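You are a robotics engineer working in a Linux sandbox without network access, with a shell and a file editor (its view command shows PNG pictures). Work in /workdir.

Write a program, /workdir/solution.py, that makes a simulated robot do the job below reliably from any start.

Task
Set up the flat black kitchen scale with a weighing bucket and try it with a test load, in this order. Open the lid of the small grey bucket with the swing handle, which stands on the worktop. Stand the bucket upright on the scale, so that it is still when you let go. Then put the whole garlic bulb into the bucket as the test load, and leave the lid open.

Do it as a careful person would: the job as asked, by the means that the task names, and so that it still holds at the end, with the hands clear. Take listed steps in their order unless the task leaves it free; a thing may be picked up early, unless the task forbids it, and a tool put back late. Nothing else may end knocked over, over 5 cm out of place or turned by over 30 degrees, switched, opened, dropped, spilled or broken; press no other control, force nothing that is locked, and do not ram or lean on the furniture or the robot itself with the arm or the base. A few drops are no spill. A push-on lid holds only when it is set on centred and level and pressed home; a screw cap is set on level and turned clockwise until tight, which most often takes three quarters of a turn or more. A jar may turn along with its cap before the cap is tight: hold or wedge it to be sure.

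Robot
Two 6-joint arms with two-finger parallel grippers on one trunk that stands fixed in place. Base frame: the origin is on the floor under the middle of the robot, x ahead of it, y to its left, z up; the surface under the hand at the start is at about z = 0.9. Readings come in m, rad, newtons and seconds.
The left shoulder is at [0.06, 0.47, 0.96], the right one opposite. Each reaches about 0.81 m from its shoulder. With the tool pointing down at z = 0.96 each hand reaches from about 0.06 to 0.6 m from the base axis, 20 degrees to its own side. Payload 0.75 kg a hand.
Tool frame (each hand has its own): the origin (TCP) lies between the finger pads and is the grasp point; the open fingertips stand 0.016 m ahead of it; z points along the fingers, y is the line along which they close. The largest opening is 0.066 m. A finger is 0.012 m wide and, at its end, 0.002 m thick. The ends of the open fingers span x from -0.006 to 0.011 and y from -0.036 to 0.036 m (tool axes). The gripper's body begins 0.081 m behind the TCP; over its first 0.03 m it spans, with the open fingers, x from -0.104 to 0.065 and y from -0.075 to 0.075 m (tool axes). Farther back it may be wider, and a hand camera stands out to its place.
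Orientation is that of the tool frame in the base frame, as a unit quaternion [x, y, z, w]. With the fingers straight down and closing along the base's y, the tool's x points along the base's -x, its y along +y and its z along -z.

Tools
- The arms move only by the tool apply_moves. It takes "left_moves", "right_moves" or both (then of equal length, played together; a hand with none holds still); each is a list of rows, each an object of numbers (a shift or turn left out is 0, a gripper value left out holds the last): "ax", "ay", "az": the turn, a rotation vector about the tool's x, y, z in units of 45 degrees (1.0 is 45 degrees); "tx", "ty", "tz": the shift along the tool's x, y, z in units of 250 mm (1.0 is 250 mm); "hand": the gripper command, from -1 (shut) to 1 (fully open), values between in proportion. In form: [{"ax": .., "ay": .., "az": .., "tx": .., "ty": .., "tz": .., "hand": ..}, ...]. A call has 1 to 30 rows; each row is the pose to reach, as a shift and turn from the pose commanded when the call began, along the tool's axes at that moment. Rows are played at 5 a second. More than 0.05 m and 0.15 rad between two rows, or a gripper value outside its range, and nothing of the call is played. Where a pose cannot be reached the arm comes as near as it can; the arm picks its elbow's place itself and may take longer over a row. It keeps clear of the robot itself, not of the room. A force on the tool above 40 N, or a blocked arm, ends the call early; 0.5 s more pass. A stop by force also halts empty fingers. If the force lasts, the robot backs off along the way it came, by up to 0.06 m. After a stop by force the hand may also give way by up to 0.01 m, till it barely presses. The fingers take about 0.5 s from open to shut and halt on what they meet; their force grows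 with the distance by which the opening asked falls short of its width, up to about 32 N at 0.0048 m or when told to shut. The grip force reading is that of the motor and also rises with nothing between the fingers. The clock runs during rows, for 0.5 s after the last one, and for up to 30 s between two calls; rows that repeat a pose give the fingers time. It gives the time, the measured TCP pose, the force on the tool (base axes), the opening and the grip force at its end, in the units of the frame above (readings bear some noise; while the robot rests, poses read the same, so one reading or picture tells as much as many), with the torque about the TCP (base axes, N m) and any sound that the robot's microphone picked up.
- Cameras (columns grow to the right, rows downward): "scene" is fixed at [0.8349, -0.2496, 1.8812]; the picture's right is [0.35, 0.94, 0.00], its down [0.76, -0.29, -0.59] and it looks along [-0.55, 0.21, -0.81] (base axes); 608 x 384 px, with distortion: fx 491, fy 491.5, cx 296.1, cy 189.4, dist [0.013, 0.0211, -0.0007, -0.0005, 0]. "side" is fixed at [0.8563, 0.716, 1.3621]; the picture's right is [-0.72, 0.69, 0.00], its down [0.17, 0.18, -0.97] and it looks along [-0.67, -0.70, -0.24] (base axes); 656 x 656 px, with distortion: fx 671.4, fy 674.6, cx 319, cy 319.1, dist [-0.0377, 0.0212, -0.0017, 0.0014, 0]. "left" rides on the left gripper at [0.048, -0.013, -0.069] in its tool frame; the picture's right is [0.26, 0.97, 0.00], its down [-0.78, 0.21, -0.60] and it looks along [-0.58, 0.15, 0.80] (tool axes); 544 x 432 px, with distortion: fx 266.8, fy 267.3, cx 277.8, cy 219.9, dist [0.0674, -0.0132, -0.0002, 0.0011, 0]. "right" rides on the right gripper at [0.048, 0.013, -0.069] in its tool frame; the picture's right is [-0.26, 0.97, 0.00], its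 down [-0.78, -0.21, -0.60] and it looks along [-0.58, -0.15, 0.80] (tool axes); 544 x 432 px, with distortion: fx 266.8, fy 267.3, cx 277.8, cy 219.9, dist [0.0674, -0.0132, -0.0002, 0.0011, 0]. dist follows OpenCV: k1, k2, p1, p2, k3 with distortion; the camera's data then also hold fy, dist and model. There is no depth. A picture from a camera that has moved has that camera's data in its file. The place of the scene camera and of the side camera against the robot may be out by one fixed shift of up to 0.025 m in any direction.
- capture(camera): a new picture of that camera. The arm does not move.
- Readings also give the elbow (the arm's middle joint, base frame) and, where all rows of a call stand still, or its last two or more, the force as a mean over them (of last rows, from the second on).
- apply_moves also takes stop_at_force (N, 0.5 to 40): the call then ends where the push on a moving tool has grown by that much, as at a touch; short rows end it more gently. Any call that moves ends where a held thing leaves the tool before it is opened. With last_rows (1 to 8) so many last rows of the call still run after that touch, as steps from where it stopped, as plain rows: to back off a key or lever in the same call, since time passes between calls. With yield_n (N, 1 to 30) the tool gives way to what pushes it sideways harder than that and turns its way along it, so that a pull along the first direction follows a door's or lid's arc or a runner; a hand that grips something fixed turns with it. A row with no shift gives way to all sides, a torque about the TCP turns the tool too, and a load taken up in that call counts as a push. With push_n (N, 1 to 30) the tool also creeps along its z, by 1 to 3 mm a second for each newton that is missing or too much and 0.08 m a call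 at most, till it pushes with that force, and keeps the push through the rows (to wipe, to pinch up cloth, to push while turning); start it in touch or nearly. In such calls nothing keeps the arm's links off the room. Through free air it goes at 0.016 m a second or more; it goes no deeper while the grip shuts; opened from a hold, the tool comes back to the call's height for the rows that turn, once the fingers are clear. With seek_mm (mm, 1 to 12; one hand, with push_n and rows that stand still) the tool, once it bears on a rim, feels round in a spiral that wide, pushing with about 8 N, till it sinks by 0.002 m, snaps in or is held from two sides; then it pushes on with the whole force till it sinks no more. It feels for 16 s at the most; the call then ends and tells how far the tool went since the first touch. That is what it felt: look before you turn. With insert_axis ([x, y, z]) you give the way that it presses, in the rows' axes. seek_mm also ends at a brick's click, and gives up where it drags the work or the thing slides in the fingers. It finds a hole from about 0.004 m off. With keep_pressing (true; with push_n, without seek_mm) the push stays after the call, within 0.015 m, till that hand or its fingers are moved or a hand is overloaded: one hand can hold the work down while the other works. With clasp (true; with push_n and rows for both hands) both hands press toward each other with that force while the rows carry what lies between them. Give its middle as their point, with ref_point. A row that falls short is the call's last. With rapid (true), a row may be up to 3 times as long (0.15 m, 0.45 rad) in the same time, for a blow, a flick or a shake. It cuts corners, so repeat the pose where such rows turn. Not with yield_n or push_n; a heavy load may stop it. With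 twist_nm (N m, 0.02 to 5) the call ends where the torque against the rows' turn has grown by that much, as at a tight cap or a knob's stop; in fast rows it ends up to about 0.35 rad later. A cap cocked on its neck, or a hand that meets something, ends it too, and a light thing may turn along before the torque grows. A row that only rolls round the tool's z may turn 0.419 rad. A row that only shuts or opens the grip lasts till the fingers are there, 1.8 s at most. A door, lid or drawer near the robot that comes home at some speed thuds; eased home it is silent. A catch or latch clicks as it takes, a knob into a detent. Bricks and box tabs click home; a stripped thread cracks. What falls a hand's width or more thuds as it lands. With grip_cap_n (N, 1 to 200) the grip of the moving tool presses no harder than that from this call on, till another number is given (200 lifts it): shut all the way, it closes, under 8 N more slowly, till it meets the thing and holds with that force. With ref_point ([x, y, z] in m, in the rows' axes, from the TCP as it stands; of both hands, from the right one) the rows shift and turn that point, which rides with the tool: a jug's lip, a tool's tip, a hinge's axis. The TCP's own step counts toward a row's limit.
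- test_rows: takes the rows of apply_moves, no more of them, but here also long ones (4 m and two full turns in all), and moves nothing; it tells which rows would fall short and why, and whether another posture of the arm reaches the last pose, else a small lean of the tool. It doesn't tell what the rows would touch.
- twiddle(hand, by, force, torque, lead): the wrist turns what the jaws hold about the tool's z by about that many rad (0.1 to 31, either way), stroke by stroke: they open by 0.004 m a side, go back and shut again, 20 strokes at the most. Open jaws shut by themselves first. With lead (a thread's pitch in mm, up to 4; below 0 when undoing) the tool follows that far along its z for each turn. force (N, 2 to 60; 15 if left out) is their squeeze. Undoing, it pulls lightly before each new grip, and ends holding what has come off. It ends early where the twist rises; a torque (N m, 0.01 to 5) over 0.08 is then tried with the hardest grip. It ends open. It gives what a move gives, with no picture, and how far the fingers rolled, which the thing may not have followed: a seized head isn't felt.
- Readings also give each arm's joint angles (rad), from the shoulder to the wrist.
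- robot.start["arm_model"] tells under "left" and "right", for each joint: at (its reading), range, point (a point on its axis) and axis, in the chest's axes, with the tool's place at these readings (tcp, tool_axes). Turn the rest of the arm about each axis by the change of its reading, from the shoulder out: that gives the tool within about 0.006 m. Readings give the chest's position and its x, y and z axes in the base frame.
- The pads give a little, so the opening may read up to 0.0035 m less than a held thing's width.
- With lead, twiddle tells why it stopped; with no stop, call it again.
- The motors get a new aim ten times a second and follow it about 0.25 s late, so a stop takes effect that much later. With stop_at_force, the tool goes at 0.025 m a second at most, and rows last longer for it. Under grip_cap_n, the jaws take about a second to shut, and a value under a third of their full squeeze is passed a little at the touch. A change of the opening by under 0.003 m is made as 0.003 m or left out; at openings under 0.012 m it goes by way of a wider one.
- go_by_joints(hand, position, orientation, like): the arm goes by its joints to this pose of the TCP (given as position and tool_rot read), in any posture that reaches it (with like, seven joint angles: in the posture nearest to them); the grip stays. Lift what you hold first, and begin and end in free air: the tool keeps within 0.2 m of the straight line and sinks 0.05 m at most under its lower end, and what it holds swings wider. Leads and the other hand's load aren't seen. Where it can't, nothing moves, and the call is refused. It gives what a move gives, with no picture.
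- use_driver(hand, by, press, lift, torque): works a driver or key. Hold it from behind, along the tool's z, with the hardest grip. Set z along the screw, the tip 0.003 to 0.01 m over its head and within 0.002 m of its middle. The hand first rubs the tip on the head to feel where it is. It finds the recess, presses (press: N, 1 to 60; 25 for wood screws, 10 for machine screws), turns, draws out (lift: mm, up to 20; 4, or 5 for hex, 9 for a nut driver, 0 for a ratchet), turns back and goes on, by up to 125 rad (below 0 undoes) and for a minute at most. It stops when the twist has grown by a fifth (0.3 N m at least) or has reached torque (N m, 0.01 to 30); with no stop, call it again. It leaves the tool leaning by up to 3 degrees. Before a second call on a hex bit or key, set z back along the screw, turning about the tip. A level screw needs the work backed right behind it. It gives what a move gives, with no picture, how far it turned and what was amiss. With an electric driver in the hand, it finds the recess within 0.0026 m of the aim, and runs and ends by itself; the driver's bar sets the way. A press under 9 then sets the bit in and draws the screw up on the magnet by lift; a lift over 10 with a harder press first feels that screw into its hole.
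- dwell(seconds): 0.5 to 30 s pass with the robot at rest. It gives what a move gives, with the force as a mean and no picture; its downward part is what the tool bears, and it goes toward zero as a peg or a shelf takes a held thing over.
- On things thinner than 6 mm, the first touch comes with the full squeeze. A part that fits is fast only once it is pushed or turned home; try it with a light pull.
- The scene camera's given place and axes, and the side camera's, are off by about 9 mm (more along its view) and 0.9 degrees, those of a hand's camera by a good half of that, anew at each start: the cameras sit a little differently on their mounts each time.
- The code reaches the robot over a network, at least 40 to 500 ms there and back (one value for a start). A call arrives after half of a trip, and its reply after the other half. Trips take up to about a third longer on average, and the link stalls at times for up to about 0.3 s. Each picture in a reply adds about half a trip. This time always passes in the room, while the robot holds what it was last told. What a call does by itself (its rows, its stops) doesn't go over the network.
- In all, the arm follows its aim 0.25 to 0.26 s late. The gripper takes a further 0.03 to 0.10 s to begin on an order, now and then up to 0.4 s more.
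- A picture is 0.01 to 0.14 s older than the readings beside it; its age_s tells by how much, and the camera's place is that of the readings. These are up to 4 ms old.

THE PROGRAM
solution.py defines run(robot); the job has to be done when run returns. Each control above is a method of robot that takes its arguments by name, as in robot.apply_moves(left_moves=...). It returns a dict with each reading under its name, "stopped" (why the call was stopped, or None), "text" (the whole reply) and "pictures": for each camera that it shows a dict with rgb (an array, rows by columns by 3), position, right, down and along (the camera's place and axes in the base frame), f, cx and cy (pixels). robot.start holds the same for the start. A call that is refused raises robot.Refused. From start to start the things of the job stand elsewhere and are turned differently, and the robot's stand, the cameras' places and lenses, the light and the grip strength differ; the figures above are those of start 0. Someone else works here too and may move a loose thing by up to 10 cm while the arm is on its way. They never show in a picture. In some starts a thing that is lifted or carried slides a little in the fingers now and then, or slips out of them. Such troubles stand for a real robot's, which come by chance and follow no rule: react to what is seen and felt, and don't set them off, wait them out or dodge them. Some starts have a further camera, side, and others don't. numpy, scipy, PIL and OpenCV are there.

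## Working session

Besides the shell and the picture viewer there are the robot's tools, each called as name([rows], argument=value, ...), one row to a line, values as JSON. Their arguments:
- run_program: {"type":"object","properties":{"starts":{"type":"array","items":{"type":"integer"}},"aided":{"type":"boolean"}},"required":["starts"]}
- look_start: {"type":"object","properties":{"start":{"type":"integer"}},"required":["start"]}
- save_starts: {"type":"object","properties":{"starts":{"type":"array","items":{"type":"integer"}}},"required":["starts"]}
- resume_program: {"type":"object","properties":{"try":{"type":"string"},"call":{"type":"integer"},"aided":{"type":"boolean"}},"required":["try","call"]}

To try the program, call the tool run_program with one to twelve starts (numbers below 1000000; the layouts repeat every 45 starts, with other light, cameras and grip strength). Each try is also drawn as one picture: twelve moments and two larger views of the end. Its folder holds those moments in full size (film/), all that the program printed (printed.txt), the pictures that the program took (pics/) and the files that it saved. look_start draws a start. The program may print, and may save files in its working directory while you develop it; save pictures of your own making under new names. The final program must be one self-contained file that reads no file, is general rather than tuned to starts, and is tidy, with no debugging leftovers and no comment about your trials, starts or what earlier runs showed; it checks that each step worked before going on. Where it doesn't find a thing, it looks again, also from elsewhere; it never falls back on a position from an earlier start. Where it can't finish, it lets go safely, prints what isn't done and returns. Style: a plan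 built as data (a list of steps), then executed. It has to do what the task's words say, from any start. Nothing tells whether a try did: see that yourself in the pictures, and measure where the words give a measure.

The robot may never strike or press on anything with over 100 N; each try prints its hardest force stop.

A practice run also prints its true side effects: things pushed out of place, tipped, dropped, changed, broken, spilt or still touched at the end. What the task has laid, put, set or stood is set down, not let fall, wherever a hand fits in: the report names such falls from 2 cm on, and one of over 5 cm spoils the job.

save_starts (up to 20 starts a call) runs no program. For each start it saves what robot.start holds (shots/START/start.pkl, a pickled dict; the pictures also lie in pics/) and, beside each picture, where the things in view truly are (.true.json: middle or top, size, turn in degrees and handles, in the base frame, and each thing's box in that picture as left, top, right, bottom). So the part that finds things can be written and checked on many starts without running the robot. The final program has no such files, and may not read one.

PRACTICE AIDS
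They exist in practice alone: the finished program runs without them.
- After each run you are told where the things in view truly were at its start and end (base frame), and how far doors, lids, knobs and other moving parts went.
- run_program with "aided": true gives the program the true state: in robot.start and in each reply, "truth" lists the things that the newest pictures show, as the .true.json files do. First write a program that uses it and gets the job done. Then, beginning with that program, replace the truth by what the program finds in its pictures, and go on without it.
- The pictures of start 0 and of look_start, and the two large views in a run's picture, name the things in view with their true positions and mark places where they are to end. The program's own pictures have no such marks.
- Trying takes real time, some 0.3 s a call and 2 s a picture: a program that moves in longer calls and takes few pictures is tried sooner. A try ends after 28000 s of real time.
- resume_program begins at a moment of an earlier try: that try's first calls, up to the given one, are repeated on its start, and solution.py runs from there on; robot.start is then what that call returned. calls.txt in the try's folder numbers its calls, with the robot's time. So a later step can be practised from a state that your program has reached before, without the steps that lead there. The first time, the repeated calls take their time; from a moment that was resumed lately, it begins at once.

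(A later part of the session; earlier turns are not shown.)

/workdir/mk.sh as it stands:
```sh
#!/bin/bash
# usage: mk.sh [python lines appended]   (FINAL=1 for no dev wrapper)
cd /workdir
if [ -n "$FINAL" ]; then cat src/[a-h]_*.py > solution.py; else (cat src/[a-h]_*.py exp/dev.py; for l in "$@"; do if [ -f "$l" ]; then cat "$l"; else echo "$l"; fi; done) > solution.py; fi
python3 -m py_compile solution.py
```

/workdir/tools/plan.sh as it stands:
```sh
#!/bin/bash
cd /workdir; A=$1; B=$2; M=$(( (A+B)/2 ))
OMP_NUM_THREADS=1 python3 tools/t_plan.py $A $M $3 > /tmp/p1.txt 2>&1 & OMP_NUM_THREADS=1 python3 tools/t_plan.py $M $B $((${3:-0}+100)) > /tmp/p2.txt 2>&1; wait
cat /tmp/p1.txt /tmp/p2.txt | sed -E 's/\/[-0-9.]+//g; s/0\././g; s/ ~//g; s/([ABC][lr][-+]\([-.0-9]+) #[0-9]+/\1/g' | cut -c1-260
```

```bash
cd /workdir && cat src/e_rig.py
```

```text
# ---------------------------------------------------------------- room for the arms

FINGER_BALLS = np.array([[0.003, 0.001, 0.011, 0.006], [0.002, 0.004, 0, 0.009], [0.001, 0.008, -0.016, 0.013],
                         [0, 0.013, -0.04, 0.021], [0, 0.015, -0.065, 0.025]])
BODY_BALLS = np.array([[0, y, -0.1, 0.028] for y in (-0.055, -0.02, 0.02, 0.055)] + [
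    [-0.075, 0, -0.105, 0.036], [-0.04, 0, -0.12, 0.03], [0.045, 0, -0.088, 0.025],
    [0, 0, -0.145, 0.048], [0, 0, -0.2, 0.048]])
FINGERS = 2 * len(FINGER_BALLS)


def balls_at(centres, radius):
    return np.concatenate([centres, np.broadcast_to(radius, centres.shape[:-1])[..., None]], -1)


def arm_balls(hand, q, width):
    """Balls (x, y, z, radius) that fill an arm: fingers, the gripper's body, forearm, upper arm."""
    elbow, wrist, T = links(hand, q)
    finger = FINGER_BALLS + [0, width / 2, 0, 0]
    grip = np.vstack([finger, finger * [1, -1, 1, 1], BODY_BALLS])
    bones = [np.linspace(wrist, elbow, 7, axis=-2)[..., 1:, :], np.linspace(elbow, SHOULDER[hand], 7, axis=-2)[..., 1:4, :]]
    return np.concatenate([balls_at(carry(T, grip[:, :3]), grip[:, 3]), *(balls_at(b, 0.042) for b in bones)], -2)


def outside(a, b):
    return np.hypot(np.maximum(a, 0), np.maximum(b, 0)) + np.minimum(np.maximum(a, b), 0)


class Box:
    """A box in the frame T, its upright edges rounded by corner."""

    def __init__(self, low, high, T=np.eye(4), corner=0.0):
        self.low, self.high, self.into, self.corner = np.array(low), np.array(high), inv(T), corner

    def gap(self, balls):
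        P = carry(self.into, balls[..., :3])
        x, y, z = np.moveaxis(np.maximum(self.low - P, P - self.high) + [self.corner, self.corner, 0], -1, 0)
        return (outside(outside(x, y) - self.corner, z) - balls[..., 3]).min(-1)


class Balls:
    def __init__(self, balls):
        self.balls = balls.reshape(-1, 4)

    def gap(self, balls):
        gaps = (cdist(balls[..., :3].reshape(-1, 3), self.balls[:, :3]) - self.balls[:, 3]).min(1)
        return (gaps.reshape(balls.shape[:-1]) - balls[..., 3]).min(-1)


def clearance(balls, obstacles):
    return np.min([np.ones(balls.shape[:-2])] + [thing.gap(balls) for thing in obstacles], 0)


def between(a, b, gap):
    """Even steps from a (left out) to b."""
    return np.linspace(a, b, int(np.abs(b - a).max() / gap) + 2)[1:]


def joint_way(corners):
    """Small steps through joint readings. Where the wrist passes straight, it alone moves."""
    stops = [corners[0]]
    for a, b in zip(corners, corners[1:]):
        if a[4] * b[4] < 0:
            straight, bend = a + (b - a) * a[4] / (a[4] - b[4]), np.copysign(0.3, a[4]) * np.eye(6)[4]
            stops += [straight + bend, straight - bend]
        stops.append(b)
    return np.vstack([between(a, b, 0.02) for a, b in zip(stops, stops[1:])])


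def line(A, B):
    """Poses along the straight way from A (left out) to B."""
    turn = twist(inv(A) @ B)
    n = int(max(norm(turn[:3]) / 0.005, norm(turn[3:]) / 0.03)) + 1
    return [blend(A, B, (k + 1) / n) for k in range(n)]


# ---------------------------------------------------------------- moving and looking

class Trouble(Exception):
    """A step can't go on as planned."""


class Stop(Trouble):
    """A move has ended early."""


class Arm:
    """Moves one arm by true poses. It keeps track of the commanded pose, and leads the command by
    what the joints will trail through friction and weight. load: the radius of what it carries;
    engaged: while the hand is at a thing, the opening with which to leave it; bend: the least bend of
    the elbow to plan with, since at a stretched elbow the joints' friction reads as a high force;
    adrift: a stop has left the commanded pose only roughly known."""

    def __init__(self, rig, hand):
        self.rig, self.hand = rig, hand
        self.way, self.trim = np.zeros(6), np.zeros(6)
        self.home = self.goal = self.q
        self.aim, self.load, self.engaged, self.bend, self.adrift = self.read, 0.0, None, 0.5, False

    def reading(self, name):
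        return self.rig.readings[self.hand + "_" + name]

    @property
    def read(self):
        return frame(Rotation.from_quat(self.reading("tool_rot")).as_matrix(), self.reading("position"))

    @property
    def q(self):
        rough = np.delete(self.reading("joint angles"), 2)
        fine = inverse(self.hand, self.read, rough[4])
        return fine if np.abs(fine - rough).max() < 0.05 else rough

    @property
    def pose(self):
        return self.rig.survey.true_tool(self.hand, self.q, self.read)

    @property
    def width(self):
        return self.reading("width")

    @property
    def parked(self):
        return np.abs(self.goal - self.home).max() < 0.1

    def balls(self, q=None, width=None):
        """The arm's balls at some joint readings, the last one for what it holds."""
        q = (self.q if q is None else q) + self.rig.survey.x[self.hand][:6]
        balls = arm_balls(self.hand, q, self.width if width is None else width)
        held = balls_at(forward(self.hand, q)[..., None, :3, 3], self.load)
        return np.concatenate([balls, held], -2) if self.load else balls

    def joints(self, T, bent=None):
        return self.rig.survey.joints_for(self.hand, T, self.goal[4] if bent is None else bent)

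    def command(self, q):
        elbow, wrist, T = links(self.hand, q)
        out = rz(SENSE[self.hand] * q[0])[:, 0]
        weight = (8.8 * elbow + 9.3 * wrist + 8.8 * carry(T, [0, 0, -0.125]) - 26.9 * SHOULDER[self.hand]) @ out
        lead = self.way * [0.002, 0.007 + 0.001 * abs(weight), 0.005, 0.004, 0.004, 0.004]
        return forward(self.hand, q + lead + self.trim - [0, 0.0023 * weight, 0, 0, 0, 0])

    def play(self, path, pace=0.04, rest=0, grip=None, **options):
        """Runs through joint readings, by up to pace metres a row."""
        poses = [self.aim]
        for q in path:
            self.way, self.goal = np.clip(self.way + (q - self.goal) / 0.004, -1, 1), q
            poses += line(poses[-1], self.command(q))
        rows = [self.aim]
        for T, after in zip(poses[1:], poses[2:]):
            ahead = twist(inv(rows[-1]) @ after)
            if norm(ahead[:3]) > pace or norm(ahead[3:]) > 3 * pace:
                rows.append(T)
        rows = rows[1:] + [poses[-1]] * (1 + rest)
        for first in range(0, len(rows), 30):
            self.send(rows[first:first + 30], grip, **options)

    def send(self, poses, grip=None, **options):
        rows = [twist(inv(self.aim) @ T) / ([0.25] * 3 + [np.pi / 4] * 3) for T in poses]
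        rows = [dict(zip(("tx", "ty", "tz", "ax", "ay", "az"), row.tolist())) for row in rows]
        if grip is not None:
            rows = [dict(row, hand=2 * grip / OPEN - 1) for row in rows]
        self.arrive(self.rig.robot.apply_moves(**{self.hand + "_moves": rows}, **options), poses[-1])

    def jump(self, q):
        """A short way by the joints, which also takes the wrist through straight."""
        T = self.command(q)
        with suppress(self.rig.robot.Refused):
            readings = self.rig.robot.go_by_joints(
                hand=self.hand, position=T[:3, 3].tolist(), like=np.insert(q, 2, 0).tolist(),
                orientation=Rotation.from_matrix(T[:3, :3]).as_quat().tolist())
            self.goal, self.adrift = q, False
            self.arrive(readings, T)

    def arrive(self, readings, aim):
        """Takes in the reply to a move, which a stop or a pose out of reach may have ended early."""
        self.rig.readings, self.aim = readings, aim
        why = readings["stopped"] or next((name for name in readings if "out of reach" in name), None)
        if why:
            self.resume()
            self.aim, self.adrift = self.read, True
            if "force" in why and self.goal[2] < 1.1:
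                self.bend = min(self.bend + 0.04, 0.7)
            raise Stop("the " + self.hand + " arm ended its move early: " + why)

    def resume(self):
        """Goes on from where the arm is, not from where it was meant to be."""
        self.goal, self.way = self.q, np.zeros(6)

    def grip(self, width, **options):
        self.send([self.aim] * 3, width, **options)

    def pinch(self, force, least, most, what):
        self.grip(0, grip_cap_n=force)
        if not least < self.width < most:
            raise Trouble("the fingers missed the " + what)

    def withdraw(self):
        """Lets go of what the hand is at, and goes straight back from it."""
        if self.engaged is not None:
            self.grip(self.engaged, grip_cap_n=200)
            self.engaged = None
            self.send([backed(self.aim, by, by / 5) for by in np.linspace(0.01, 0.1, 8)])
            self.resume()

    def glide(self, *poses, **options):
        """Straight from pose to pose."""
        here = self.rig.survey.true_tool(self.hand, self.goal, forward(self.hand, self.goal))
        path = self.joints(np.array([T for A, B in zip((here,) + poses, poses) for T in line(A, B)]))
        if slack(path).min() < -0.2 or np.abs(np.diff([self.goal, *path], axis=0)).max() > 0.6:
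            raise Trouble("the " + self.hand + " arm can't follow a straight way")
        self.play(path, **options)
        if np.abs(self.q - self.goal).max() > 0.3:
            self.resume()

    def settle(self, T, within=0.0015, tries=3):
        """Corrects what the arm rests off the pose T, in free air."""
        for _ in range(tries):
            self.trim, self.goal = self.trim + self.goal - self.q, self.q
            if norm(twist(inv(T) @ self.pose) * [1, 1, 1, 0.05, 0.05, 0.05]) < within:
                break
            self.glide(T)

    def route(self, goal, obstacles, room=0.03):
        """Joint readings that lead to goal and keep off the obstacles, or None."""
        start, rng = self.goal, np.random.default_rng(1)
        ends = [(q, clearance(self.balls(q, OPEN), obstacles) - 0.003) for q in (start, goal)]

        def through(*corners):
            path = joint_way(corners)
            need = np.min([gap + 0.05 * np.abs(path[::3] - q).max(1) for q, gap in ends], 0)
            clear = clearance(self.balls(path[::3], OPEN), obstacles) > np.minimum(need, room)
            return path if clear.all() else None

        path = through(start, goal)
        for wide in np.linspace(0.1, 1, 700):
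            if path is not None:
                break
            raised = rng.normal(size=(2, 6)) * wide * [0.6, 0.5, 0.5, 0.5, 0.7, 0.3] - [0, wide / 2, 0, 0, 0, 0]
            corners = np.clip(np.array([start, goal]) + raised, LOW + 0.15, HIGH - 0.15)
            if slack(corners, self.bend + 0.2).min() > 0.05:
                path = through(start, *corners, goal)
        return path

    def swing(self, goal, obstacles, **options):
        """Through free air to the joint readings goal."""
        path = self.route(goal, obstacles)
        if path is None:
            raise Trouble("the " + self.hand + " arm finds no free way")
        self.trim, self.engaged = np.zeros(6), None
        path = np.vstack([path[:-1][np.abs(path[:-1, 4]) > 0.12], goal])
        for leg in np.split(path, np.flatnonzero(path[1:, 4] * path[:-1, 4] < 0) + 1):
            if self.adrift or leg[0, 4] * self.goal[4] < 0:
                self.jump(leg[0])
            self.play(leg, rest=1, **options)
        if np.abs(self.q - goal).max() > 0.3:
            self.resume()
            self.adrift = True
            raise Trouble("the " + self.hand + " arm took another posture")


class Rig:
    def __init__(self, robot):
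        self.robot, self.readings, self.survey = robot, robot.start, Survey()
        self.arms = {hand: Arm(self, hand) for hand in HANDS}
        self.fixed = [camera for camera in FIXED_CAMERAS if camera in robot.start["pictures"]]
        for hand, arm in self.arms.items():
            self.survey.mount[hand] = find_mount(View(self.shoot(hand).picture), hand, arm.width)

    def other(self, arm):
        return self.arms[HANDS[arm.hand == HANDS[0]]]

    def shoot(self, camera):
        picture = self.robot.capture(camera=camera)["pictures"][camera]
        if camera in HANDS:
            arm = self.arms[camera]
            return Shot(camera, picture, arm.read, arm.q, arm.width, self.other(arm).balls())
        axes = Rotation.from_matrix(np.column_stack([picture["right"], picture["down"], picture["along"]]))
        balls = np.vstack([arm.balls() for arm in self.arms.values()])
        return Shot(camera, picture, frame(axes.as_matrix(), picture["position"]), None, None, balls)
```

```bash
cd /workdir && cat src/f_scene.py
```

```text
# ---------------------------------------------------------------- finding and following the things

WITHIN_REACH = ((0.22, -0.45), (0.82, 0.75))
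GOOD_FIT = 0.48
NUDGED = [0.012, 0.012, 0.0005, 0.002, 0.002, 0.12]
ROUGHLY = [0.02, 0.02, 0.0005, 0.002, 0.002, 0.2]
LEANING = [0.012, 0.012, 0.008, 0.07, 0.07, 0.1]


class Thing:
    """shapes: its shape in each of its states; middle: the height to look at. No key: to be found."""

    def __init__(self, name, shapes, middle):
        self.name, self.shapes, self.middle = name, shapes, middle
        self.state, self.key, self.pose = next(iter(shapes)), None, None

    @property
    def centre(self):
        return carry(self.pose, [0, 0, self.middle])


def bucket_boxes(W, lid, handle):
    """The bucket as obstacles: body, handle and lid."""
    return [Box((-0.083, -0.07, 0), (0.083, 0.07, RIM), W, 0.04),
            Box((-0.094, -0.006, 0), (0.094, 0.006, 0.104), W @ handle_frame(handle)),
            Box((-0.084, -0.071, 0.16), (0.084, 0.075, LID_TOP), W @ lid_frame(lid), 0.04)]


class Scene:
    """What is known of the things, and the looks that keep it up to date. site: where the scale was
    first seen; shunned: where the bucket last was, while it is looked for."""

    def __init__(self, rig):
        self.rig, self.survey, self.rng = rig, rig.survey, np.random.default_rng(0)
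        states = product((SHUT, AJAR, RAISED), (BACK, FRONT))
        self.bucket = Thing("bucket", {state: bucket_shape(*state) for state in states}, 0.11)
        self.scale = Thing("scale", {None: SCALE}, PAN)
        self.garlic, self.site, self.shunned = None, None, []
        self.stations = {hand: [] for hand in HANDS}

    def room(self):
        """The worktop, the robot's post and, around the scale's first place, the back row, trays and tap."""
        boxes = [Box((-1, -2, 0), (2, 2, WORKTOP)), Box((-1, -0.1, 0), (-0.06, 0.1, 2))]
        if self.site is None:
            return boxes + [Box((0.6, -2, 0), (2, 2, 2))]
        at = shift(*self.site, 0)
        return boxes + [Box((0.21, -2, 0), (2, 2, 2), at), Box((-0.2, -2, 0), (2, -0.34, WORKTOP + 0.05), at),
                        Box((0.04, 0.46, 0), (2, 2, 1.35), at)]

    def low_things(self, garlic=True):
        found = []
        if self.scale.pose is not None:
            found.append(Box((-0.127, -0.084, 0), (0.091, 0.084, PAN + 0.002), self.scale.pose))
        if garlic and self.garlic is not None:
            found.append(Balls(np.r_[self.garlic, 0.032]))
        return found

    def surroundings(self, garlic=True):
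        """Obstacles but for the bucket and the arms."""
        return self.room() + self.low_things(garlic)

    def obstacles(self, arm):
        found = self.surroundings(garlic=not arm.load) + [Balls(self.rig.other(arm).balls())] + self.shunned
        if self.bucket.pose is not None:
            found += bucket_boxes(self.bucket.pose, *self.bucket.state)
        return found

    def park(self, arm):
        if not arm.parked:
            arm.swing(arm.home, self.obstacles(arm), grip=OPEN)

    def face(self, arm, target, far=0.3, avoid=(), anew=False):
        """Takes a hand's camera to where it looks down on target, past the other arm and what is to be
        avoided; anew: in a posture unlike its earlier ones."""
        R = Rotation.from_quat(self.rng.normal(size=(6000, 4))).as_matrix()
        mount = self.survey.mount[arm.hand]
        ray = mount[:3, :3] @ unit([0, -0.33, 1])
        R = R[((R @ ray)[:, 2] < -0.42) & ((R @ ray)[:, 2] > -0.95)]
        ranges = far * self.rng.uniform(0.9, 1.1 + self.rng.random(len(R)) ** 4)[:, None]
        eyes = target - ranges * (R @ ray)
        q = arm.joints(frame(R, eyes - R @ mount[:3, 3]), 1)
        sight = balls_at(np.linspace(eyes, target, 6, axis=1)[:, :-1], np.linspace(0.01, 0.05, 5))
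        hiding = [*avoid, Balls(self.rig.other(arm).balls())]
        if self.bucket.pose is not None and norm((target - self.bucket.centre)[:2]) > 0.08:
            hiding += bucket_boxes(self.bucket.pose, *self.bucket.state)
        obstacles = self.obstacles(arm) + list(avoid)
        low = Box((0.25, -2, 0), (2, 2, min(target[2] + far / 5, WORKTOP + LID_TOP)))
        fine = (slack(q, arm.bend + 0.1) > 0.15) & (clearance(arm.balls(q, OPEN), obstacles + [low]) > 0.035)
        cost = 0.25 * np.abs(q - arm.goal).max(1) + 8 * ranges[:, 0] - 60 * np.minimum(clearance(sight, hiding), 0)
        cost += 3 * np.maximum(1 - q[:, 2], 0)
        if anew and self.stations[arm.hand]:
            cost -= np.minimum(cdist(q, self.stations[arm.hand]).min(1), 2)
        for goal in q[fine][np.argsort(cost[fine])[:8]]:
            if arm.route(goal, obstacles) is not None:
                arm.swing(goal, obstacles, grip=OPEN)
                self.stations[arm.hand].append(goal)
                return self.rig.shoot(arm.hand)
        raise Trouble("the " + arm.hand + " arm finds no place to look from")

    def nearest_arm(self, target):
        return min(self.rig.arms.values(), key=lambda arm: norm(target - SHOULDER[arm.hand]))

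    def view(self, shot, target=None, warmth=False):
        """The shot's picture without what the fingers, the arms and the bucket hide of target."""
        view, into = View(shot.picture, warmth), inv(self.survey.eye(shot))
        if shot.camera in HANDS:
            for finger in both_fingers(np.vstack([FINGER, FINGER_ROOT]), shot.width):
                view.cover(carry(inv(self.survey.mount[shot.camera]), finger))
        depth = np.inf if target is None else carry(into, target)[2]
        for centre, radius in zip(carry(into, shot.balls[:, :3]), shot.balls[:, 3]):
            if centre[2] < depth + 0.05:
                view.cover_ball(centre, radius)
        if target is not None and self.bucket.key is not None and target[2] < WORKTOP + 0.05:
            for part in self.bucket.shapes[self.bucket.state].parts:
                part = carry(into @ self.bucket.pose, part)
                if part[:, 2].min() > 0.01 and norm(part, axis=1).min() < norm(carry(into, target)) + 0.1:
                    view.cover(part)
        return view

    def beyond_scale(self, places):
        """How far outside the scale's top some places lie, seen from above."""
        return (np.abs(carry(inv(self.scale.pose), places)[..., :2] + [0.018, 0]) - [0.109, 0.084]).max(-1)

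    def support(self, thing, T, sigma):
        """The pose and its uncertainty for a thing near T that rests on what is under it."""
        z = WORKTOP
        if thing is self.bucket and self.scale.pose is not None:
            beyond = self.beyond_scale(T[:3, 3])
            if beyond < -0.03:
                z, sigma = WORKTOP + PAN, np.maximum(sigma, [0, 0, 0.003, 0.02, 0.02, 0])
            elif beyond < 0.06:
                z, sigma = WORKTOP + PAN / 2, np.maximum(sigma, LEANING)
        return standing(*T[:2, 3], heading(T[:3, 0]), z), sigma

    def expect(self, thing, T, sigma=NUDGED):
        """Starts a new estimate for a thing that has been moved to about T."""
        thing.pose, sigma = self.support(thing, T, sigma)
        thing.key = self.survey.add_place(thing.pose, sigma)

    def watch(self, thing, shot, states=None):
        """Fits a thing near where it is held to be, in the best of some states. Tells whether it is
        there, or None where too little of it is in view."""
        view, eye = self.view(shot, thing.centre), self.survey.eye(shot)
        held = self.survey.belief(shot, thing.key)
        fits = {state: search(view, thing.shapes[state], held) for state in states or [thing.state]}
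        state = max(fits, key=lambda state: fits[state].score - 0.006 * fits[state].strain)
        fit = fits[state]
        free = search(view, thing.shapes[state], self.survey.guess(shot, *self.support(thing, thing.pose, ROUGHLY)))
        moved = free.count > 60 and free.quality > fit.quality + 0.05 and apart(free.T, fit.T) > 0.006
        if moved:
            fit = free
        if fit.count < (25 if fit.quality > 0.8 else 40):
            return None
        if fit.quality < GOOD_FIT:
            return False
        if moved:
            self.expect(thing, eye @ fit.T)
        self.survey.note(shot, thing.key, fit)
        thing.state = state
        thing.pose = self.survey.eye(shot) @ fit.T if shot.camera in HANDS else self.survey.place(thing.key)
        return True

    def confirm(self, thing, arm, states=None):
        """Sees a thing from where the hand is, else from two other places."""
        for again in range(3):
            shot = self.face(arm, thing.centre, anew=again > 1) if again else self.rig.shoot(arm.hand)
            if self.watch(thing, shot, states):
                return not again
        thing.key = None
        raise Trouble("the " + thing.name + " is not where it was")

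    def glance(self, thing):
        """Looks for a thing at or near its place with the cameras as they stand. False if it is gone."""
        cameras = [hand for hand, arm in self.rig.arms.items() if arm.engaged is None and not (arm.parked or arm.load)]
        shots, seen, middle = [], [], thing.centre[:2]
        for camera in cameras + self.rig.fixed:
            shots.append(self.rig.shoot(camera))
            seen.append(self.watch(thing, shots[-1]))
            if seen[-1]:
                return True
        if False not in seen:
            return True
        thing.key = None
        return any(self.catch_sight(thing, shot, middle, 0.12, [thing.state]) for shot in shots)

    def catch_sight(self, thing, shot, middle, within, states):
        """Whether a shot shows a lost thing within some distance of a place."""
        last = thing.pose
        for _, T, _ in self.hunt(thing, shot, around(middle, within), states)[:1]:
            self.expect(thing, T, ROUGHLY)
            if self.watch(thing, shot, states):
                return True
        thing.key, thing.pose = None, last
        return False

    def looks_shut(self, shot):
        """Whether a look at the bucket's front shows no dark slit between rim and lid where it would show."""
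        view, into = self.view(shot, self.bucket.centre), inv(self.survey.eye(shot)) @ self.bucket.pose
        heights = np.arange(0.148, 0.176, 0.0005)
        px = view.pixels(carry(into, block(np.linspace(-0.05, 0.05, 21), [0.069], heights))).reshape(21, -1, 2)
        tones = view.soft[view.cell(px)][view.usable(px).all(1)]
        dark = (tones < np.percentile(tones, 60, axis=1, keepdims=True) - 0.5).sum(1) * 0.0005
        _, ahead, above = inv(into)[:3, 3] - [0, 0.07, RIM]
        return above < 0.55 * ahead and len(dark) > 3 and np.median(dark) < 0.005 - 0.0055 * above / ahead

    def hunt(self, thing, shot, area, states):
        """Guesses (score, pose, state) at a thing's place within an area."""
        view, eye, guesses = self.view(shot), self.survey.eye(shot), []
        for state in states:
            for T in sweep(view, eye, thing.shapes[state], area, WORKTOP):
                belief = self.survey.guess(shot, *self.support(thing, eye @ T, ROUGHLY))
                fit = Fit(view, thing.shapes[state], belief[0], belief)
                guesses.append((fit.score, eye @ fit.T, state))
        return sorted(guesses, key=lambda guess: -guess[0])

    def overviews(self):
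        """Sets of shots to search in: the fixed cameras', then the hands' from place to place."""
        yield [self.rig.shoot(camera) for camera in self.rig.fixed]
        for y in (-0.1, 0.35, 0.15, -0.3, 0.55):
            target = np.array([0.48, y, WORKTOP + 0.1])
            arm = self.nearest_arm(target)
            self.park(self.rig.other(arm))
            yield [self.face(arm, target, 0.35, anew=True), self.rig.shoot(self.rig.fixed[0])]

    def spot(self, thing, shots, states, areas):
        """Takes the likeliest places that some shots show as a thing's place, one after the other."""
        tried = []
        for area in areas:
            guesses, most = [guess for shot in shots for guess in self.hunt(thing, shot, area, states)], len(tried) + 2
            for score, T, state in sorted(guesses, key=lambda guess: -guess[0]):
                if score > 0.33 and len(tried) < most and all(norm(T[:3, 3] - p) > 0.08 for p in tried):
                    tried.append(T[:3, 3])
                    thing.pose, thing.state = self.support(thing, T, ROUGHLY)[0], state
                    yield

    def find(self, thing, states):
        """Finds a thing around its last place or anywhere within reach, and makes sure of it from near by."""
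        thing.key, last, state = None, thing.pose, thing.state
        areas = [WITHIN_REACH] if last is None else [around(last[:2, 3], 0.13), WITHIN_REACH]
        self.shunned = bucket_boxes(last, *state) if thing is self.bucket and last is not None else []
        try:
            for shots in self.overviews():
                for _ in self.spot(thing, shots, states, areas):
                    arm = self.nearest_arm(thing.centre)
                    self.park(self.rig.other(arm))
                    if self.catch_sight(thing, self.face(arm, thing.centre, 0.34), thing.centre[:2], 0.07, states):
                        return
            raise Trouble("the " + thing.name + " can't be seen")
        except Trouble:
            thing.pose, thing.state = last, state
            raise
        finally:
            self.shunned = []

    def calibrate(self, arm, looks=4):
        """Looks at the bucket in unlike postures, which tells how far the arm is off its readings."""
        self.park(self.rig.other(arm))
        seen, missed = [], 0
        while sum(sight[0].camera == arm.hand for sight in self.survey.sights) < looks:
            shot = self.face(arm, self.bucket.centre, anew=True)
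            if self.watch(self.bucket, shot):
                seen.append((shot, self.bucket.key))
            elif missed:
                self.bucket.key = None
                raise Trouble("the bucket is not where it was")
            else:
                missed += 1
        for shot, key in seen:
            if key == self.bucket.key:
                self.survey.forget(shot, key)
                self.watch(self.bucket, shot)

    def garlic_spots(self, shot, area, target=None):
        """Guesses (score, place) at the garlic's place within an area."""
        places = grid(area, 0.004)
        places = np.c_[places, np.full(len(places), WORKTOP + BULB_HEIGHT)]
        places[self.beyond_scale(places) < 0, 2] += PAN
        scores = warm_spots(self.view(shot, target, True), self.survey.eye(shot), places, BULB_RADIUS)
        guesses = []
        while len(guesses) < 3 and scores.max() > 0.1:
            guesses.append((scores.max(), places[scores.argmax()]))
            scores[norm(places - guesses[-1][1], axis=1) < 0.06] = 0
        return guesses

    def watch_garlic(self, shot, near, within):
        """Fits the garlic within some distance of a place. Tells whether it is there."""
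        into = inv(self.survey.eye(shot))
        size = shot.picture["f"] * BULB_RADIUS / norm(carry(into, near))
        shot = shot._replace(picture=shrunk(shot.picture, min(1, 13 / size)))
        view, loose = self.view(shot, near, True), spread_of(0.015, 0.015, 0.003, 0.002, 0.002, 0.002)
        for _, place in self.garlic_spots(shot, around(near[:2], within), near):
            starts = [into @ shift(*xy, place[2]) for xy in grid(around(place[:2], 0.025), 0.01)]
            fit = max((Fit(view, GARLIC, T, (T, loose), (3, 2, 1.5), 0.008) for T in starts), key=lambda fit: fit.score)
            if fit.quality > (GOOD_FIT if within > 0.05 else 0.42):
                self.garlic = np.r_[(inv(into) @ fit.T)[:2, 3], place[2]]
                return True
        return False

    def pale_patch(self, shot):
        """How much paler than the floor around it a patch as wide as the garlic shows in the bucket."""
        view, floor = self.view(shot), grid(((-0.07, -0.06), (0.07, 0.06)), 0.003)
        into = inv(self.survey.eye(shot)) @ self.bucket.pose
        px = view.pixels(carry(into, np.c_[floor, np.full(len(floor), BULB_HEIGHT + 0.008)]))
        tones = np.log(cv2.GaussianBlur(view.rgb[..., 1:].mean(2), (0, 0), 1.5) + 5)[view.cell(px)]
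        shown, contrasts = view.usable(px), [0.0]
        for radii in cdist(grid(((-0.036, -0.026), (0.036, 0.026)), 0.004), floor):
            disc, around = radii < 0.017, shown & (radii > 0.025) & (radii < 0.031)
            if shown[disc].mean() > 0.7 and around.sum() > 20:
                contrasts.append(np.median(tones[disc & shown]) - np.median(tones[around]))
        return max(contrasts)

    def find_garlic(self):
        """Looks for the garlic on the worktop. Tells whether it is found."""
        self.garlic = None
        for shots in self.overviews():
            guesses = [guess for shot in shots for guess in self.garlic_spots(shot, WITHIN_REACH)]
            for _, place in sorted(guesses, key=lambda guess: -guess[0])[:3]:
                if norm((place - self.bucket.centre)[:2]) > 0.08 and place[0] < self.site[0] + 0.25:
                    arm = self.nearest_arm(place)
                    self.park(self.rig.other(arm))
                    if self.watch_garlic(self.face(arm, place, 0.25), place, 0.12):
                        return True
        return False
```

```bash
cd /workdir && cat src/g_moves.py src/c_things.py; cat exp/dev.py
```

```text
# ---------------------------------------------------------------- the ways to do each move

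class Moves:
    """Ways to do one move: for each its tool poses in the thing's frame, from the pose to look from on,
    and a cost. width: the fingers' opening on the way."""

    def __init__(self, ways, width):
        paths, costs = zip(*ways)
        self.paths, self.costs, self.width = np.array(paths), np.array(costs), width


def at_tip(point, R, side=0.0):
    """The tool frame with a fingertip at point; side: that tip's place along the tool's y."""
    return frame(R, point - R @ [0.0036, side, 0.0155])


def handle_swings():
    """The shut fingers reach under one of the handle's arms and take it over the lid."""
    for side, skew, tilt, roll in product((-1, 1), (-15, 0, 15, 30, 42), (45, 60, 72), (0, 90, 180, 270)):
        R = tool((90 + side * (90 + skew)) * DEG, tilt * DEG, roll * DEG)
        arc = [at_tip(carry(handle_frame(a * DEG), [side * 0.076, 0, 0.086]), R) for a in np.linspace(122, -60, 12)]
        yield ([backed(arc[0], 0.11, 0.03), backed(arc[0], 0.045), *arc, backed(arc[-1], 0.05, 0.04)],
               0.003 * abs(skew - 5) + 0.003 * abs(tilt - 60))


def lid_pries():
    """The nearly shut fingers go between the tab and the handle's crossbar."""
    for skew, roll in product(range(-32, 33, 8), (-1, 1)):
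        R = tool((skew - 90) * DEG, 85 * DEG, roll * 90 * DEG)
        T = at_tip([0, 0.072 + 0.004 * abs(np.sin(skew * DEG)), 0.154], R, 0.003 * np.sign(R[2, 1]))
        yield [backed(T, 0.09, 0.035), backed(T, 0.05, 0.003), backed(T, 0.022), T], 0.005 * abs(skew)


def lid_lifts():
    """The lower of the open fingers goes under the tab and takes the lid past upright."""
    for skew, roll in product(range(-45, 46, 9), (-1, 1)):
        R = tool((skew - 90) * DEG, 80 * DEG, roll * 90 * DEG)
        tips = [[0, 0.068, 0.162], *(carry(lid_frame(a * DEG), [0, 0.067 - 0.017 * min(1, a / 90), 0.16])
                                     for a in np.linspace(6, 100, 14)), [0, -0.03, 0.295]]
        arc = [at_tip(tip, R, -OPEN / 2 * np.sign(R[2, 1])) for tip in tips]
        yield [backed(arc[0], 0.09, 0.01), backed(arc[0], 0.025), *arc, backed(arc[-1], 0.04)], 0.003 * abs(skew)


def handle_pinches(angle):
    """The fingers take the hanging handle from above and below, by an arm or by the crossbar."""
    holds = [(side * HANDLE_SIDE, 0.074, 90 + side * (90 - skew), skew) for side in (-1, 1) for skew in (-12, 10, 32)]
    holds += [(x, HANDLE_LENGTH, 90 + skew, skew) for x, skew in ((-0.03, -40), (0, -20), (0, 0), (0, 20), (0.03, 40))]
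    for (x, z, azimuth, skew), tilt, roll in product(holds, (72, 80, 88), (-1, 1)):
        T = frame(tool(np.sign(angle) * azimuth * DEG, tilt * DEG, roll * 90 * DEG),
                  carry(handle_frame(angle), [x, 0, z]) + [0, 0, 0.002]) @ shift(-0.003, 0, -0.002)
        yield [backed(T, 0.1, 0.04), backed(T, 0.04), T], 0.001 * abs(skew) + 0.005 * abs(tilt - 84)


def lid_pinches():
    """The fingers take the raised lid by its faces, over the bucket's middle, with the camera above it."""
    for slant, face in product((-22, 0, 22, 44, 60, 75, 88), (-1, 1)):
        along, normal = np.array([face * np.sin(slant * DEG), -np.cos(slant * DEG), 0]), np.array([0, 0, face])
        T = lid_frame(RAISED) @ frame(np.column_stack([np.cross(normal, along), normal, along]),
                                      [-0.013 * along[0] ** 5, 0.045 + 0.005 * along[0] ** 4, 0.1656])
        yield [backed(T, 0.12 + 0.03 * abs(along[0])), backed(T, 0.06 + 0.04 * abs(along[0])), T], 0.0008 * abs(slant)


def bulb_grasps():
    for azimuth, tilt, roll in product(range(0, 360, 20), (10, 22, 34, 46), (0, 180)):
        T = frame(tool(azimuth * DEG, tilt * DEG, roll * DEG), [0, 0, 0.003])
        yield [backed(T, 0.11), backed(T, 0.05), T, backed(T, 0, 0.08)], 0.003 * abs(tilt - 22)


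def bulb_drops():
    """The fingers go as deep into the mouth as the gripper's body lets them."""
    for azimuth, tilt, roll, z in product(range(0, 360, 20), range(12, 73, 12), (0, 180), np.arange(0.12, 0.225, 0.013)):
        R, past = tool(azimuth * DEG, tilt * DEG, roll * DEG), np.interp(z, (0.16, 0.21), (1, -0.3))
        T = frame(R, [0.018 * past * R[0, 2], 0.012 * past * R[1, 2] + 0.005, z])
        yield [backed(T, 0.03, 0.25 - z), backed(T, 0, 0.228 - z), T], 3 * (z - 0.12)


def peeks():
    """The hand's camera looks down into the open bucket."""
    for azimuth, tilt, z, short in product(range(0, 360, 20), range(25, 66, 10), (0.27, 0.3, 0.33), (0, 0.025, 0.05)):
        R = tool(azimuth * DEG, tilt * DEG, np.pi)
        eye = np.array([0, 0, z]) - short * rz(azimuth * DEG)[:, 0]
        yield [frame(R, eye - R @ [0.048, 0, -0.069])], 3 * short + 0.003 * abs(tilt - 35)


SWINGS, PRIES, LIFTS = Moves(handle_swings(), 0), Moves(lid_pries(), 0.006), Moves(lid_lifts(), OPEN)
HANDLE_PINCHES = {angle: Moves(handle_pinches(angle), 0.036) for angle in (BACK, FRONT)}
LID_PINCHES, GRASPS, DROPS = Moves(lid_pinches(), 0.044), Moves(bulb_grasps(), OPEN), Moves(bulb_drops(), OPEN)
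PEEKS = Moves(peeks(), OPEN)

Way = namedtuple("Way", "merit spare arm q index")
AMPLE, ENOUGH, SCANT = 0.35, 0.14, 0.03


def postures(arms, paths, laden=False):
    """For each arm and bend of its wrist: the joint readings along paths, and the least slack on each.
    laden: the arm bears the bucket, which raises its friction."""
    for arm, bent in product(arms, (1, -1)):
        q = arm.joints(paths, bent)
        jumps = np.abs(np.diff(q, axis=-2)).max((-1, -2), initial=0)
        yield arm, q, np.minimum(np.minimum(slack(q, arm.bend + 0.28 * laden).min(-1), 1.1 - jumps), AMPLE)


def reach(arms, moves, places):
    """For each of some places of the thing, the merit of the best way by the joints' slack alone."""
    paths = moves.paths[:, np.linspace(0, moves.paths.shape[1] - 1, 6).round().astype(int)]
    return np.max([(spare - moves.costs).max(-1) for _, _, spare in postures(arms, places[:, None, None] @ paths)], 0)


def choose(arms, paths, costs, width, obstacles, touched=(), touching=slice(None), laden=False):
    """The best way along one of some paths, or None. The arm keeps off the obstacles; all but its
    fingers keep off the touched ones, at the poses picked by touching."""
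    best = None
    for arm, q, spare in postures(arms, paths, laden):
        merit = spare - costs - 0.01 * np.abs(q[:, 0] - arm.goal).max(1)
        able = np.flatnonzero(spare > SCANT)
        able = able[np.argsort(-merit[able])[:1500]]
        if len(able):
            balls = arm.balls(q[able], width)
            gap = np.minimum(clearance(balls[:, :, FINGERS:], obstacles).min(1) - 0.004,
                             clearance(balls[:, :, :FINGERS], obstacles).min(1) + 0.002)
            gap = np.minimum(gap, clearance(balls[:, touching, FINGERS:], touched).min(1))
            merit = np.where(gap > 0.004, merit[able] - 8 * np.maximum(0.02 - gap, 0), -np.inf)
            i = able[merit.argmax()]
            if merit.max() > (best.merit if best else -np.inf):
                best = Way(merit.max(), spare[i], arm, q[i], i)
    return best


def turns(A, B):
    return wrap(heading(B[:, :3, 0]) - heading(A[:3, 0]))


def slides(A, B, n=11, curved=False):
    """Poses of an upright thing that goes from A to each of B, at B's height. curved: the way along x
    is mostly made first, which keeps it off the scale's button."""
    t = np.linspace(0, 1, n)
    yaw = heading(A[:3, 0]) + turns(A, B)[:, None] * t
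    left = np.c_[(1 - t) ** (1 + curved), 1 - t, 0 * t]
    return frame(rz(yaw), B[:, None, :3, 3] + (A[:3, 3] - B[:, None, :3, 3]) * left)


def drag_costs(A, B, holds):
    """For each place B and each hold: the length of the drag, and how far the friction under the
    bucket would twist its handle in the fingers."""
    (dx, dy, _), spin = (B[:, :3, 3] - A[:3, 3]).T[..., None, None], 0.05 * turns(A, B)[:, None, None]
    x, y, _ = np.moveaxis(slides(A, B)[..., :3, :3] @ holds[:, :3, 3].T, 2, 0)
    length = np.hypot(np.hypot(dx, dy), spin)
    return (0.5 * length + 40 * np.maximum(np.abs(0.05 * spin - x * dy + y * dx) - 0.06 * length, 0)).mean(1)

# ---------------------------------------------------------------- the things

WORKTOP = 0.9


def ring(a, b, r, z, n=6):
    """Corners of a level rectangle of half sides a and b, rounded by r."""
    t = np.linspace(0, np.pi / 2, n)
    return np.vstack([np.c_[sx * (a - r) + r * np.cos(t + k * np.pi / 2), sy * (b - r) + r * np.sin(t + k * np.pi / 2),
                            np.full(n, z)] for k, (sx, sy) in enumerate([(1, 1), (-1, 1), (-1, -1), (1, -1)])])


def block(xs, ys, zs):
    return np.array([[x, y, z] for x in xs for y in ys for z in zs], float)


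# The bucket's frame: origin under its middle, x along the lid's hinge, y toward the lid's tab.
RIM, LID_TOP, HINGE, PIVOT = 0.158, 0.1714, np.array([0, -0.07, 0.159]), np.array([0, 0, 0.13])
FOOT_RADIUS, HANDLE_SIDE, HANDLE_LENGTH = 0.07, 0.092, 0.1023
SHUT, AJAR, RAISED = 0.0, 2.6 * DEG, 108 * DEG
BACK, FRONT = 94 * DEG, -94 * DEG


def lid_frame(angle):
    return frame(rx(angle), HINGE) @ shift(*-HINGE)


def handle_frame(angle):
    """z runs from the pivot to the crossbar; the angle counts from upright toward the hinge."""
    return frame(rx(angle), PIVOT)


def bucket_shape(lid, handle):
    """Parts: wall, rim, lid, tab, the handle's two arms and crossbar and, with the lid up, the mouth."""
    wall = np.vstack([ring(0.0644, 0.0514, 0.0336, 0.001), ring(0.0761, 0.0634, 0.0341, 0.1488)])
    rim = np.vstack([ring(0.083, 0.07, 0.0404, z) for z in (0.1488, RIM)])
    slab = np.vstack([ring(0.0841 - d, 0.0711 - d, 0.04 - d, z) for d, z in (
        (0.0041, 0.1598), (0.0012, 0.161), (0, 0.1639), (0, 0.1673), (0.0012, 0.1702), (0.0041, LID_TOP))])
    tab = np.vstack([block((-0.0336, 0.0336), (0.068, 0.0759), (0.1607, 0.1677)),
                     block((-0.0336, 0.0336), (0.0779,), (0.1627, 0.1657))])
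    strips = [block((s * 0.0902, s * 0.094), (-0.0061, 0.0061), (-0.0047, 0.09)) for s in (-1, 1)]
    strips.append(block((-0.08, 0.08), (-0.0061, 0.0061), (0.1004, 0.1042)))
    parts = [wall, rim] + [carry(lid_frame(lid), p) for p in (slab, tab)]
    parts += [carry(handle_frame(handle), p) for p in strips]
    top = np.vstack([ring(0.06, 0.048, 0.03, LID_TOP, 2), ring(0.03, 0.02, 0.01, LID_TOP, 1)])
    faces = np.vstack([carry(lid_frame(lid), top), ring(0.067, 0.054, 0.034, 0.035, 3),
                       ring(0.071, 0.058, 0.034, 0.08, 3)])
    sign, shortest = [0, 0, 0, 0, 1, 1, 1, 0], [0, 0, 0, 0, 0.02, 0.02, 0.02, 0]
    if lid > 25 * DEG:
        parts.append(np.vstack([ring(0.074, 0.061, 0.032, RIM + z) for z in (0, 0.0002)]))
        faces = np.vstack([faces, carry(lid_frame(lid), top - [0, 0, 0.0116])])
    return Shape(parts, sign[:len(parts)], shortest[:len(parts)], faces)



# The scale's frame: origin under the middle of its pan, x away from the display.
PAN = 0.018
SCALE = Shape([np.vstack([ring(0.109, 0.084, 0.0185, z) for z in (0.0105, PAN)]) - [0.018, 0, 0],
               np.vstack([ring(0.097, 0.072, 0.015, z) for z in (0.002, 0.0105)]) - [0.018, 0, 0],
               block((-0.1165, -0.092), (-0.03, 0.03), (PAN, PAN + 0.0002))],
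              sign=[1, 1, -1], faces=block((-0.07, -0.03, 0.01, 0.05), (-0.06, -0.02, 0.02, 0.06), (PAN,)))

# The garlic's frame: origin in the middle of the bulb.
BULB_RADIUS, BULB_HEIGHT = 0.026, 0.02
GARLIC = Shape([np.vstack([ring(r, r, r, z - BULB_HEIGHT, 7) for r, z in (
    (0.012, 0.001), (0.021, 0.005), (0.026, 0.012), (0.027, 0.018), (0.024, 0.025), (0.016, 0.032), (0.007, 0.038))])],
    sign=-1)

import pickle,os,sys,time,traceback
np.set_printoptions(precision=3,suppress=True,linewidth=170)
RESUME=None;TRACE=False;STOP_AFTER=None;HOOK=None
class Spy:
    def __init__(s,robot):
        s.r=robot;s.start=robot.start;s.Refused=robot.Refused;s.n=0;s.pics=0;s.T={};s.clock=0;s.take(robot.start)
    def take(s,r):
        for t in r.get('truth',[]): s.T[t['name']]=t
        s.clock=r.get('clock',s.clock)
    def __getattr__(s,name):
        def f(**kw):
            try: r=getattr(s.r,name)(**kw)
            except s.Refused as e: print('   #%d REFUSED'%s.n,name,e);raise
            s.n+=1;s.take(r);s.pics+=name=='capture'
            if r.get('stopped'): print('   #%d STOP'%s.n,r['stopped'].split('(the read')[0][11:])
            for k in r:
                if ('heard' in k or 'reach' in k) and r[k]: print('   #%d'%s.n,k,str(r[k])[:90])
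            if name in('apply_moves','go_by_joints'):
                h='left' if 'left_moves' in kw or kw.get('hand')=='left' else 'right'
                pickle.dump((s.n,h,np.delete(r[h+'_joint angles'],2),np.r_[r[h+'_wrist_force'],r[h+'_ft_torque']],r[h+'_width'],r[h+'_grasp_force'],bool(r.get('stopped'))),open('moves.pkl','ab'))
            if TRACE and name=='apply_moves':
                h='left' if 'left_moves' in kw else 'right'
                print('   #%d %s rows %d'%(s.n,h[0],len(kw[h+'_moves'])),np.array(r[h+'_position']),'F',np.round(r[h+'_wrist_force']),'w %.4f g %.0f'%(r[h+'_width'],r[h+'_grasp_force']))
            return r
        return f
    def W(s):
        c=s.T['food waste caddy'];return standing(c['centre'][0],c['centre'][1],(c['yaw']+180)*DEG,c['foot_top_z'][0])
    def truth(s):
        if 'food waste caddy' not in s.T: return ''
        c,l,h=[s.T.get('food waste caddy'+k) for k in('',' lid',' handle')]
        return 'TRUE %.3f %.3f %.3f tab %d tilt %s lid %s handle %s'%(*c['centre'][:2],c['foot_top_z'][0],wrap((c['yaw']-90)*DEG)/DEG,c['tilt'],l and l['now'],h and h['now'])
class Pick(pickle.Pickler):
    def persistent_id(s,o):
        if isinstance(o,type) and globals().get(o.__name__) is o: return o.__name__
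        if isinstance(o,Spy): return 'SPY'
        if isinstance(o,np.ndarray) and o.ndim==3 and o.dtype==np.uint8: return 'NOPIC'
class Unpick(pickle.Unpickler):
    def persistent_load(s,k): return None if k=='NOPIC' else globals()[k]
def said(job):
    b=job.bucket
    if b.pose is None: return ''
    return 'est %.3f %.3f %.3f tab %d lid %d handle %d'%(*b.pose[:3,3],heading(b.pose[:3,1])/DEG,b.state[0]/DEG,b.state[1]/DEG)
def logged(step):
    def do(job):
        Pick(open('ck%03d.pkl'%SPY.n,'wb')).dump((SPY.n,SPY.T,job));t=time.process_time();print('   #%d'%SPY.n,'clock %.0f'%SPY.clock)
        try: step.do(job)
        finally: print('   #%d'%SPY.n,said(job),'|',SPY.truth(),'cpu %.0f pics %d'%(time.process_time()-t,SPY.pics))
        if step.do.__name__==STOP_AFTER: raise SystemExit
    return step._replace(do=do)
PEEK_FIRST=False
def load_garlic(job):
    if PEEK_FIRST and not hasattr(job,'peeked'): job.peeked=1;print('   empty');job.garlic_inside()
    Job.load_garlic(job)
PLAN[:]=[s._replace(do=load_garlic) if s.do is Job.load_garlic else s for s in PLAN]
PLAN[:]=[logged(s) for s in PLAN]
_watch=Scene.watch;_search=search;FITS=[]
def search(*a,**k):
    f=_search(*a,**k);FITS.append(f);return f
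def watch(s,thing,shot,states=None):
    del FITS[:];before=thing.pose,thing.key;ok=_watch(s,thing,shot,states)
    print('   #%d watch %s %s'%(SPY.n,thing.name,shot.camera),'OK' if ok else 'NO' if ok is False else 'FEW',' '.join('%.2f/%d/%.0f'%(f.quality,f.count,getattr(f,'strain',0)) for f in FITS),'moved %.1f%s'%(1000*apart(before[0],thing.pose),' NEW' if before[1]!=thing.key else ''));return ok
Scene.watch=watch
_gi=Scene.pale_patch
def gi(s,shot):
    r=_gi(s,shot);print('   #%d peek %.2f'%(SPY.n,r));return r
Scene.pale_patch=gi
_sh=Job.see_hold
def sh(s,arm):
    del FITS[:];before=s.hold
    try: return _sh(s,arm)
    finally:
        E=before@inv(s.hold);c=SPY.T.get('food waste caddy')
        print('   #%d hold'%SPY.n,' '.join('%.2f/%d'%(f.quality,f.count) for f in FITS),'dz %.0f rot %.0f z %.0f w %.1f'%(1000*E[2,3],norm(twist(E)[3:])/DEG,1000*(s.bucket.pose[2,3]-.9),1000*arm.width),c and 'true %.0f tilt %d'%(1000*(c['centre'][2]-.979),c['tilt']))
Job.see_hold=sh
_approach=Job.approach
def approach(s,m,w,*a,**k):
    if w: print('   way %s%s merit %.2f spare %.2f #%d'%(w.arm.hand,'+-'[int(w.q[0,4]<0)],w.merit,w.spare,w.index))
    return _approach(s,m,w,*a,**k)
Job.approach=approach
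_run=run;_Job=Job
def run(robot):
    global SPY,Job
    SPY=Spy(robot);out=sys.stdout;sys.stdout=open('log.txt','w',buffering=1)
    if RESUME:
        SPY.n,SPY.T,job=Unpick(open(RESUME,'rb')).load();Job.__init__=lambda s,r:s.__dict__.update(job.__dict__);[a.__dict__.setdefault('adrift',False) for a in job.arms];job.scene.shunned=[];job.bucket.shapes={k:bucket_shape(*k) for k in job.bucket.shapes}
    try: HOOK(Job(SPY)) if HOOK else _run(SPY)
    except SystemExit: pass
    except Exception: print(traceback.format_exc());print(traceback.format_exc(),file=out)
    sys.stdout=out
    print('END calls %d pics %d clock %.0f cpu %.0f'%(SPY.n,SPY.pics,SPY.clock,time.process_time()))
```

```bash
cd /workdir && ./mk.sh && time ./tools/plan.sh 0 12 | cut -c1-200
```

```text
0 OK tab95 Er+(.13) ->-.08,-.18,149 Ar+(.28) Bl+(.33) Cr+(.31) Efl-(.05) ->-.08,-.18,104 Dr+(.26 e1.26) ->.00,-.00,105 F(.26) G(.15 z.185) Pl.28 12s
1 OK tab90 Er-(-.17) ->-.11,-.25,165 ->-.11,-.25,165 Ar+(.32) Bl+(.33) Cr-(.14) Efl-(-.15) ->-.11,-.25,-104 Dl+(.22 e1.17) ->.00,-.00,-75 F(.23) G(-.05 z.224) Pl.01 12s
2 OK tab-108 Ar+(.32) Br+(.33) Cr+(.35) Efr+(-.08) ->-.11,-.22,-120 Dl+(.23 e1.13) ->-.00,-.00,-105 F(.25) G(.06 z.211) Pl.24 7s
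3 OK tab-119 Ar+(.31) Br+(.33) Cr+(.35) Dl+(.07 e.95) ->-.00,-.00,-105 F(.24) G(.07 z.198) Pl.22 2s
4 OK tab84 Er-(.02) ->.05,-.25,165 Ar+(.32) Br+(.33) Cr+(.32) Efr-(-.06) ->.05,-.25,89 Dr+(.26 e1.26) ->-.00,.00,105 F(.26) G(.15 z.185) Pl.28 11s
5 OK tab75 Er-(.10) ->-.01,-.25,149 Ar+(.32) Br+(.33) Cr+(.35) Dr+(.09 e.97) ->.00,-.00,134 F(.26) G(.04 z.211) Pl.10 5s
6 OK tab-89 Ar+(.32) Br+(.33) Cr+(.35) Dl+(.27 e1.14) ->.00,-.00,-89 F(.27) G(.12 z.185) Pl.35 4s
7 OK tab-86 Ar+(.30) Br+(.33) Cr+(.32) Dl+(.28 e1.18) ->.00,-.00,-89 F(.24) G(.16 z.172) Pl.35 5s
8 OK tab-129 Al+(.31) Br+(.29) Cr+(.29) Dl+(.23 e1.20) ->.00,-.00,-90 F(.27) G(.12 z.185) Pl.35 4s
9 OK tab66 Al+(.32) Bl+(.33) Cl+(.26) Efl-(.09) ->-.11,-.22,14 Dl+(.27 e1.21) ->.00,.00,30 F(.27) G(.12 z.185) Pl.35 9s
10 OK tab-168 Al+(.32) Br+(.33) Cr+(.35) Efl-(.05) ->-.11,-.22,-119 Dl-(.25 e1.58) ->.00,.00,-90 F(.25) G(.12 z.185) Pl.33 10s
11 OK tab66 Al+(.32) Bl+(.29) Cl+(.26) Efl-(.11) ->-.05,-.18,44 Dl-(.27 e1.24) ->.00,-.00,75 F(.25) G(.17 z.172) Pl.35 11s
real	0m52.699s
user	1m32.802s
sys	0m4.919s
```

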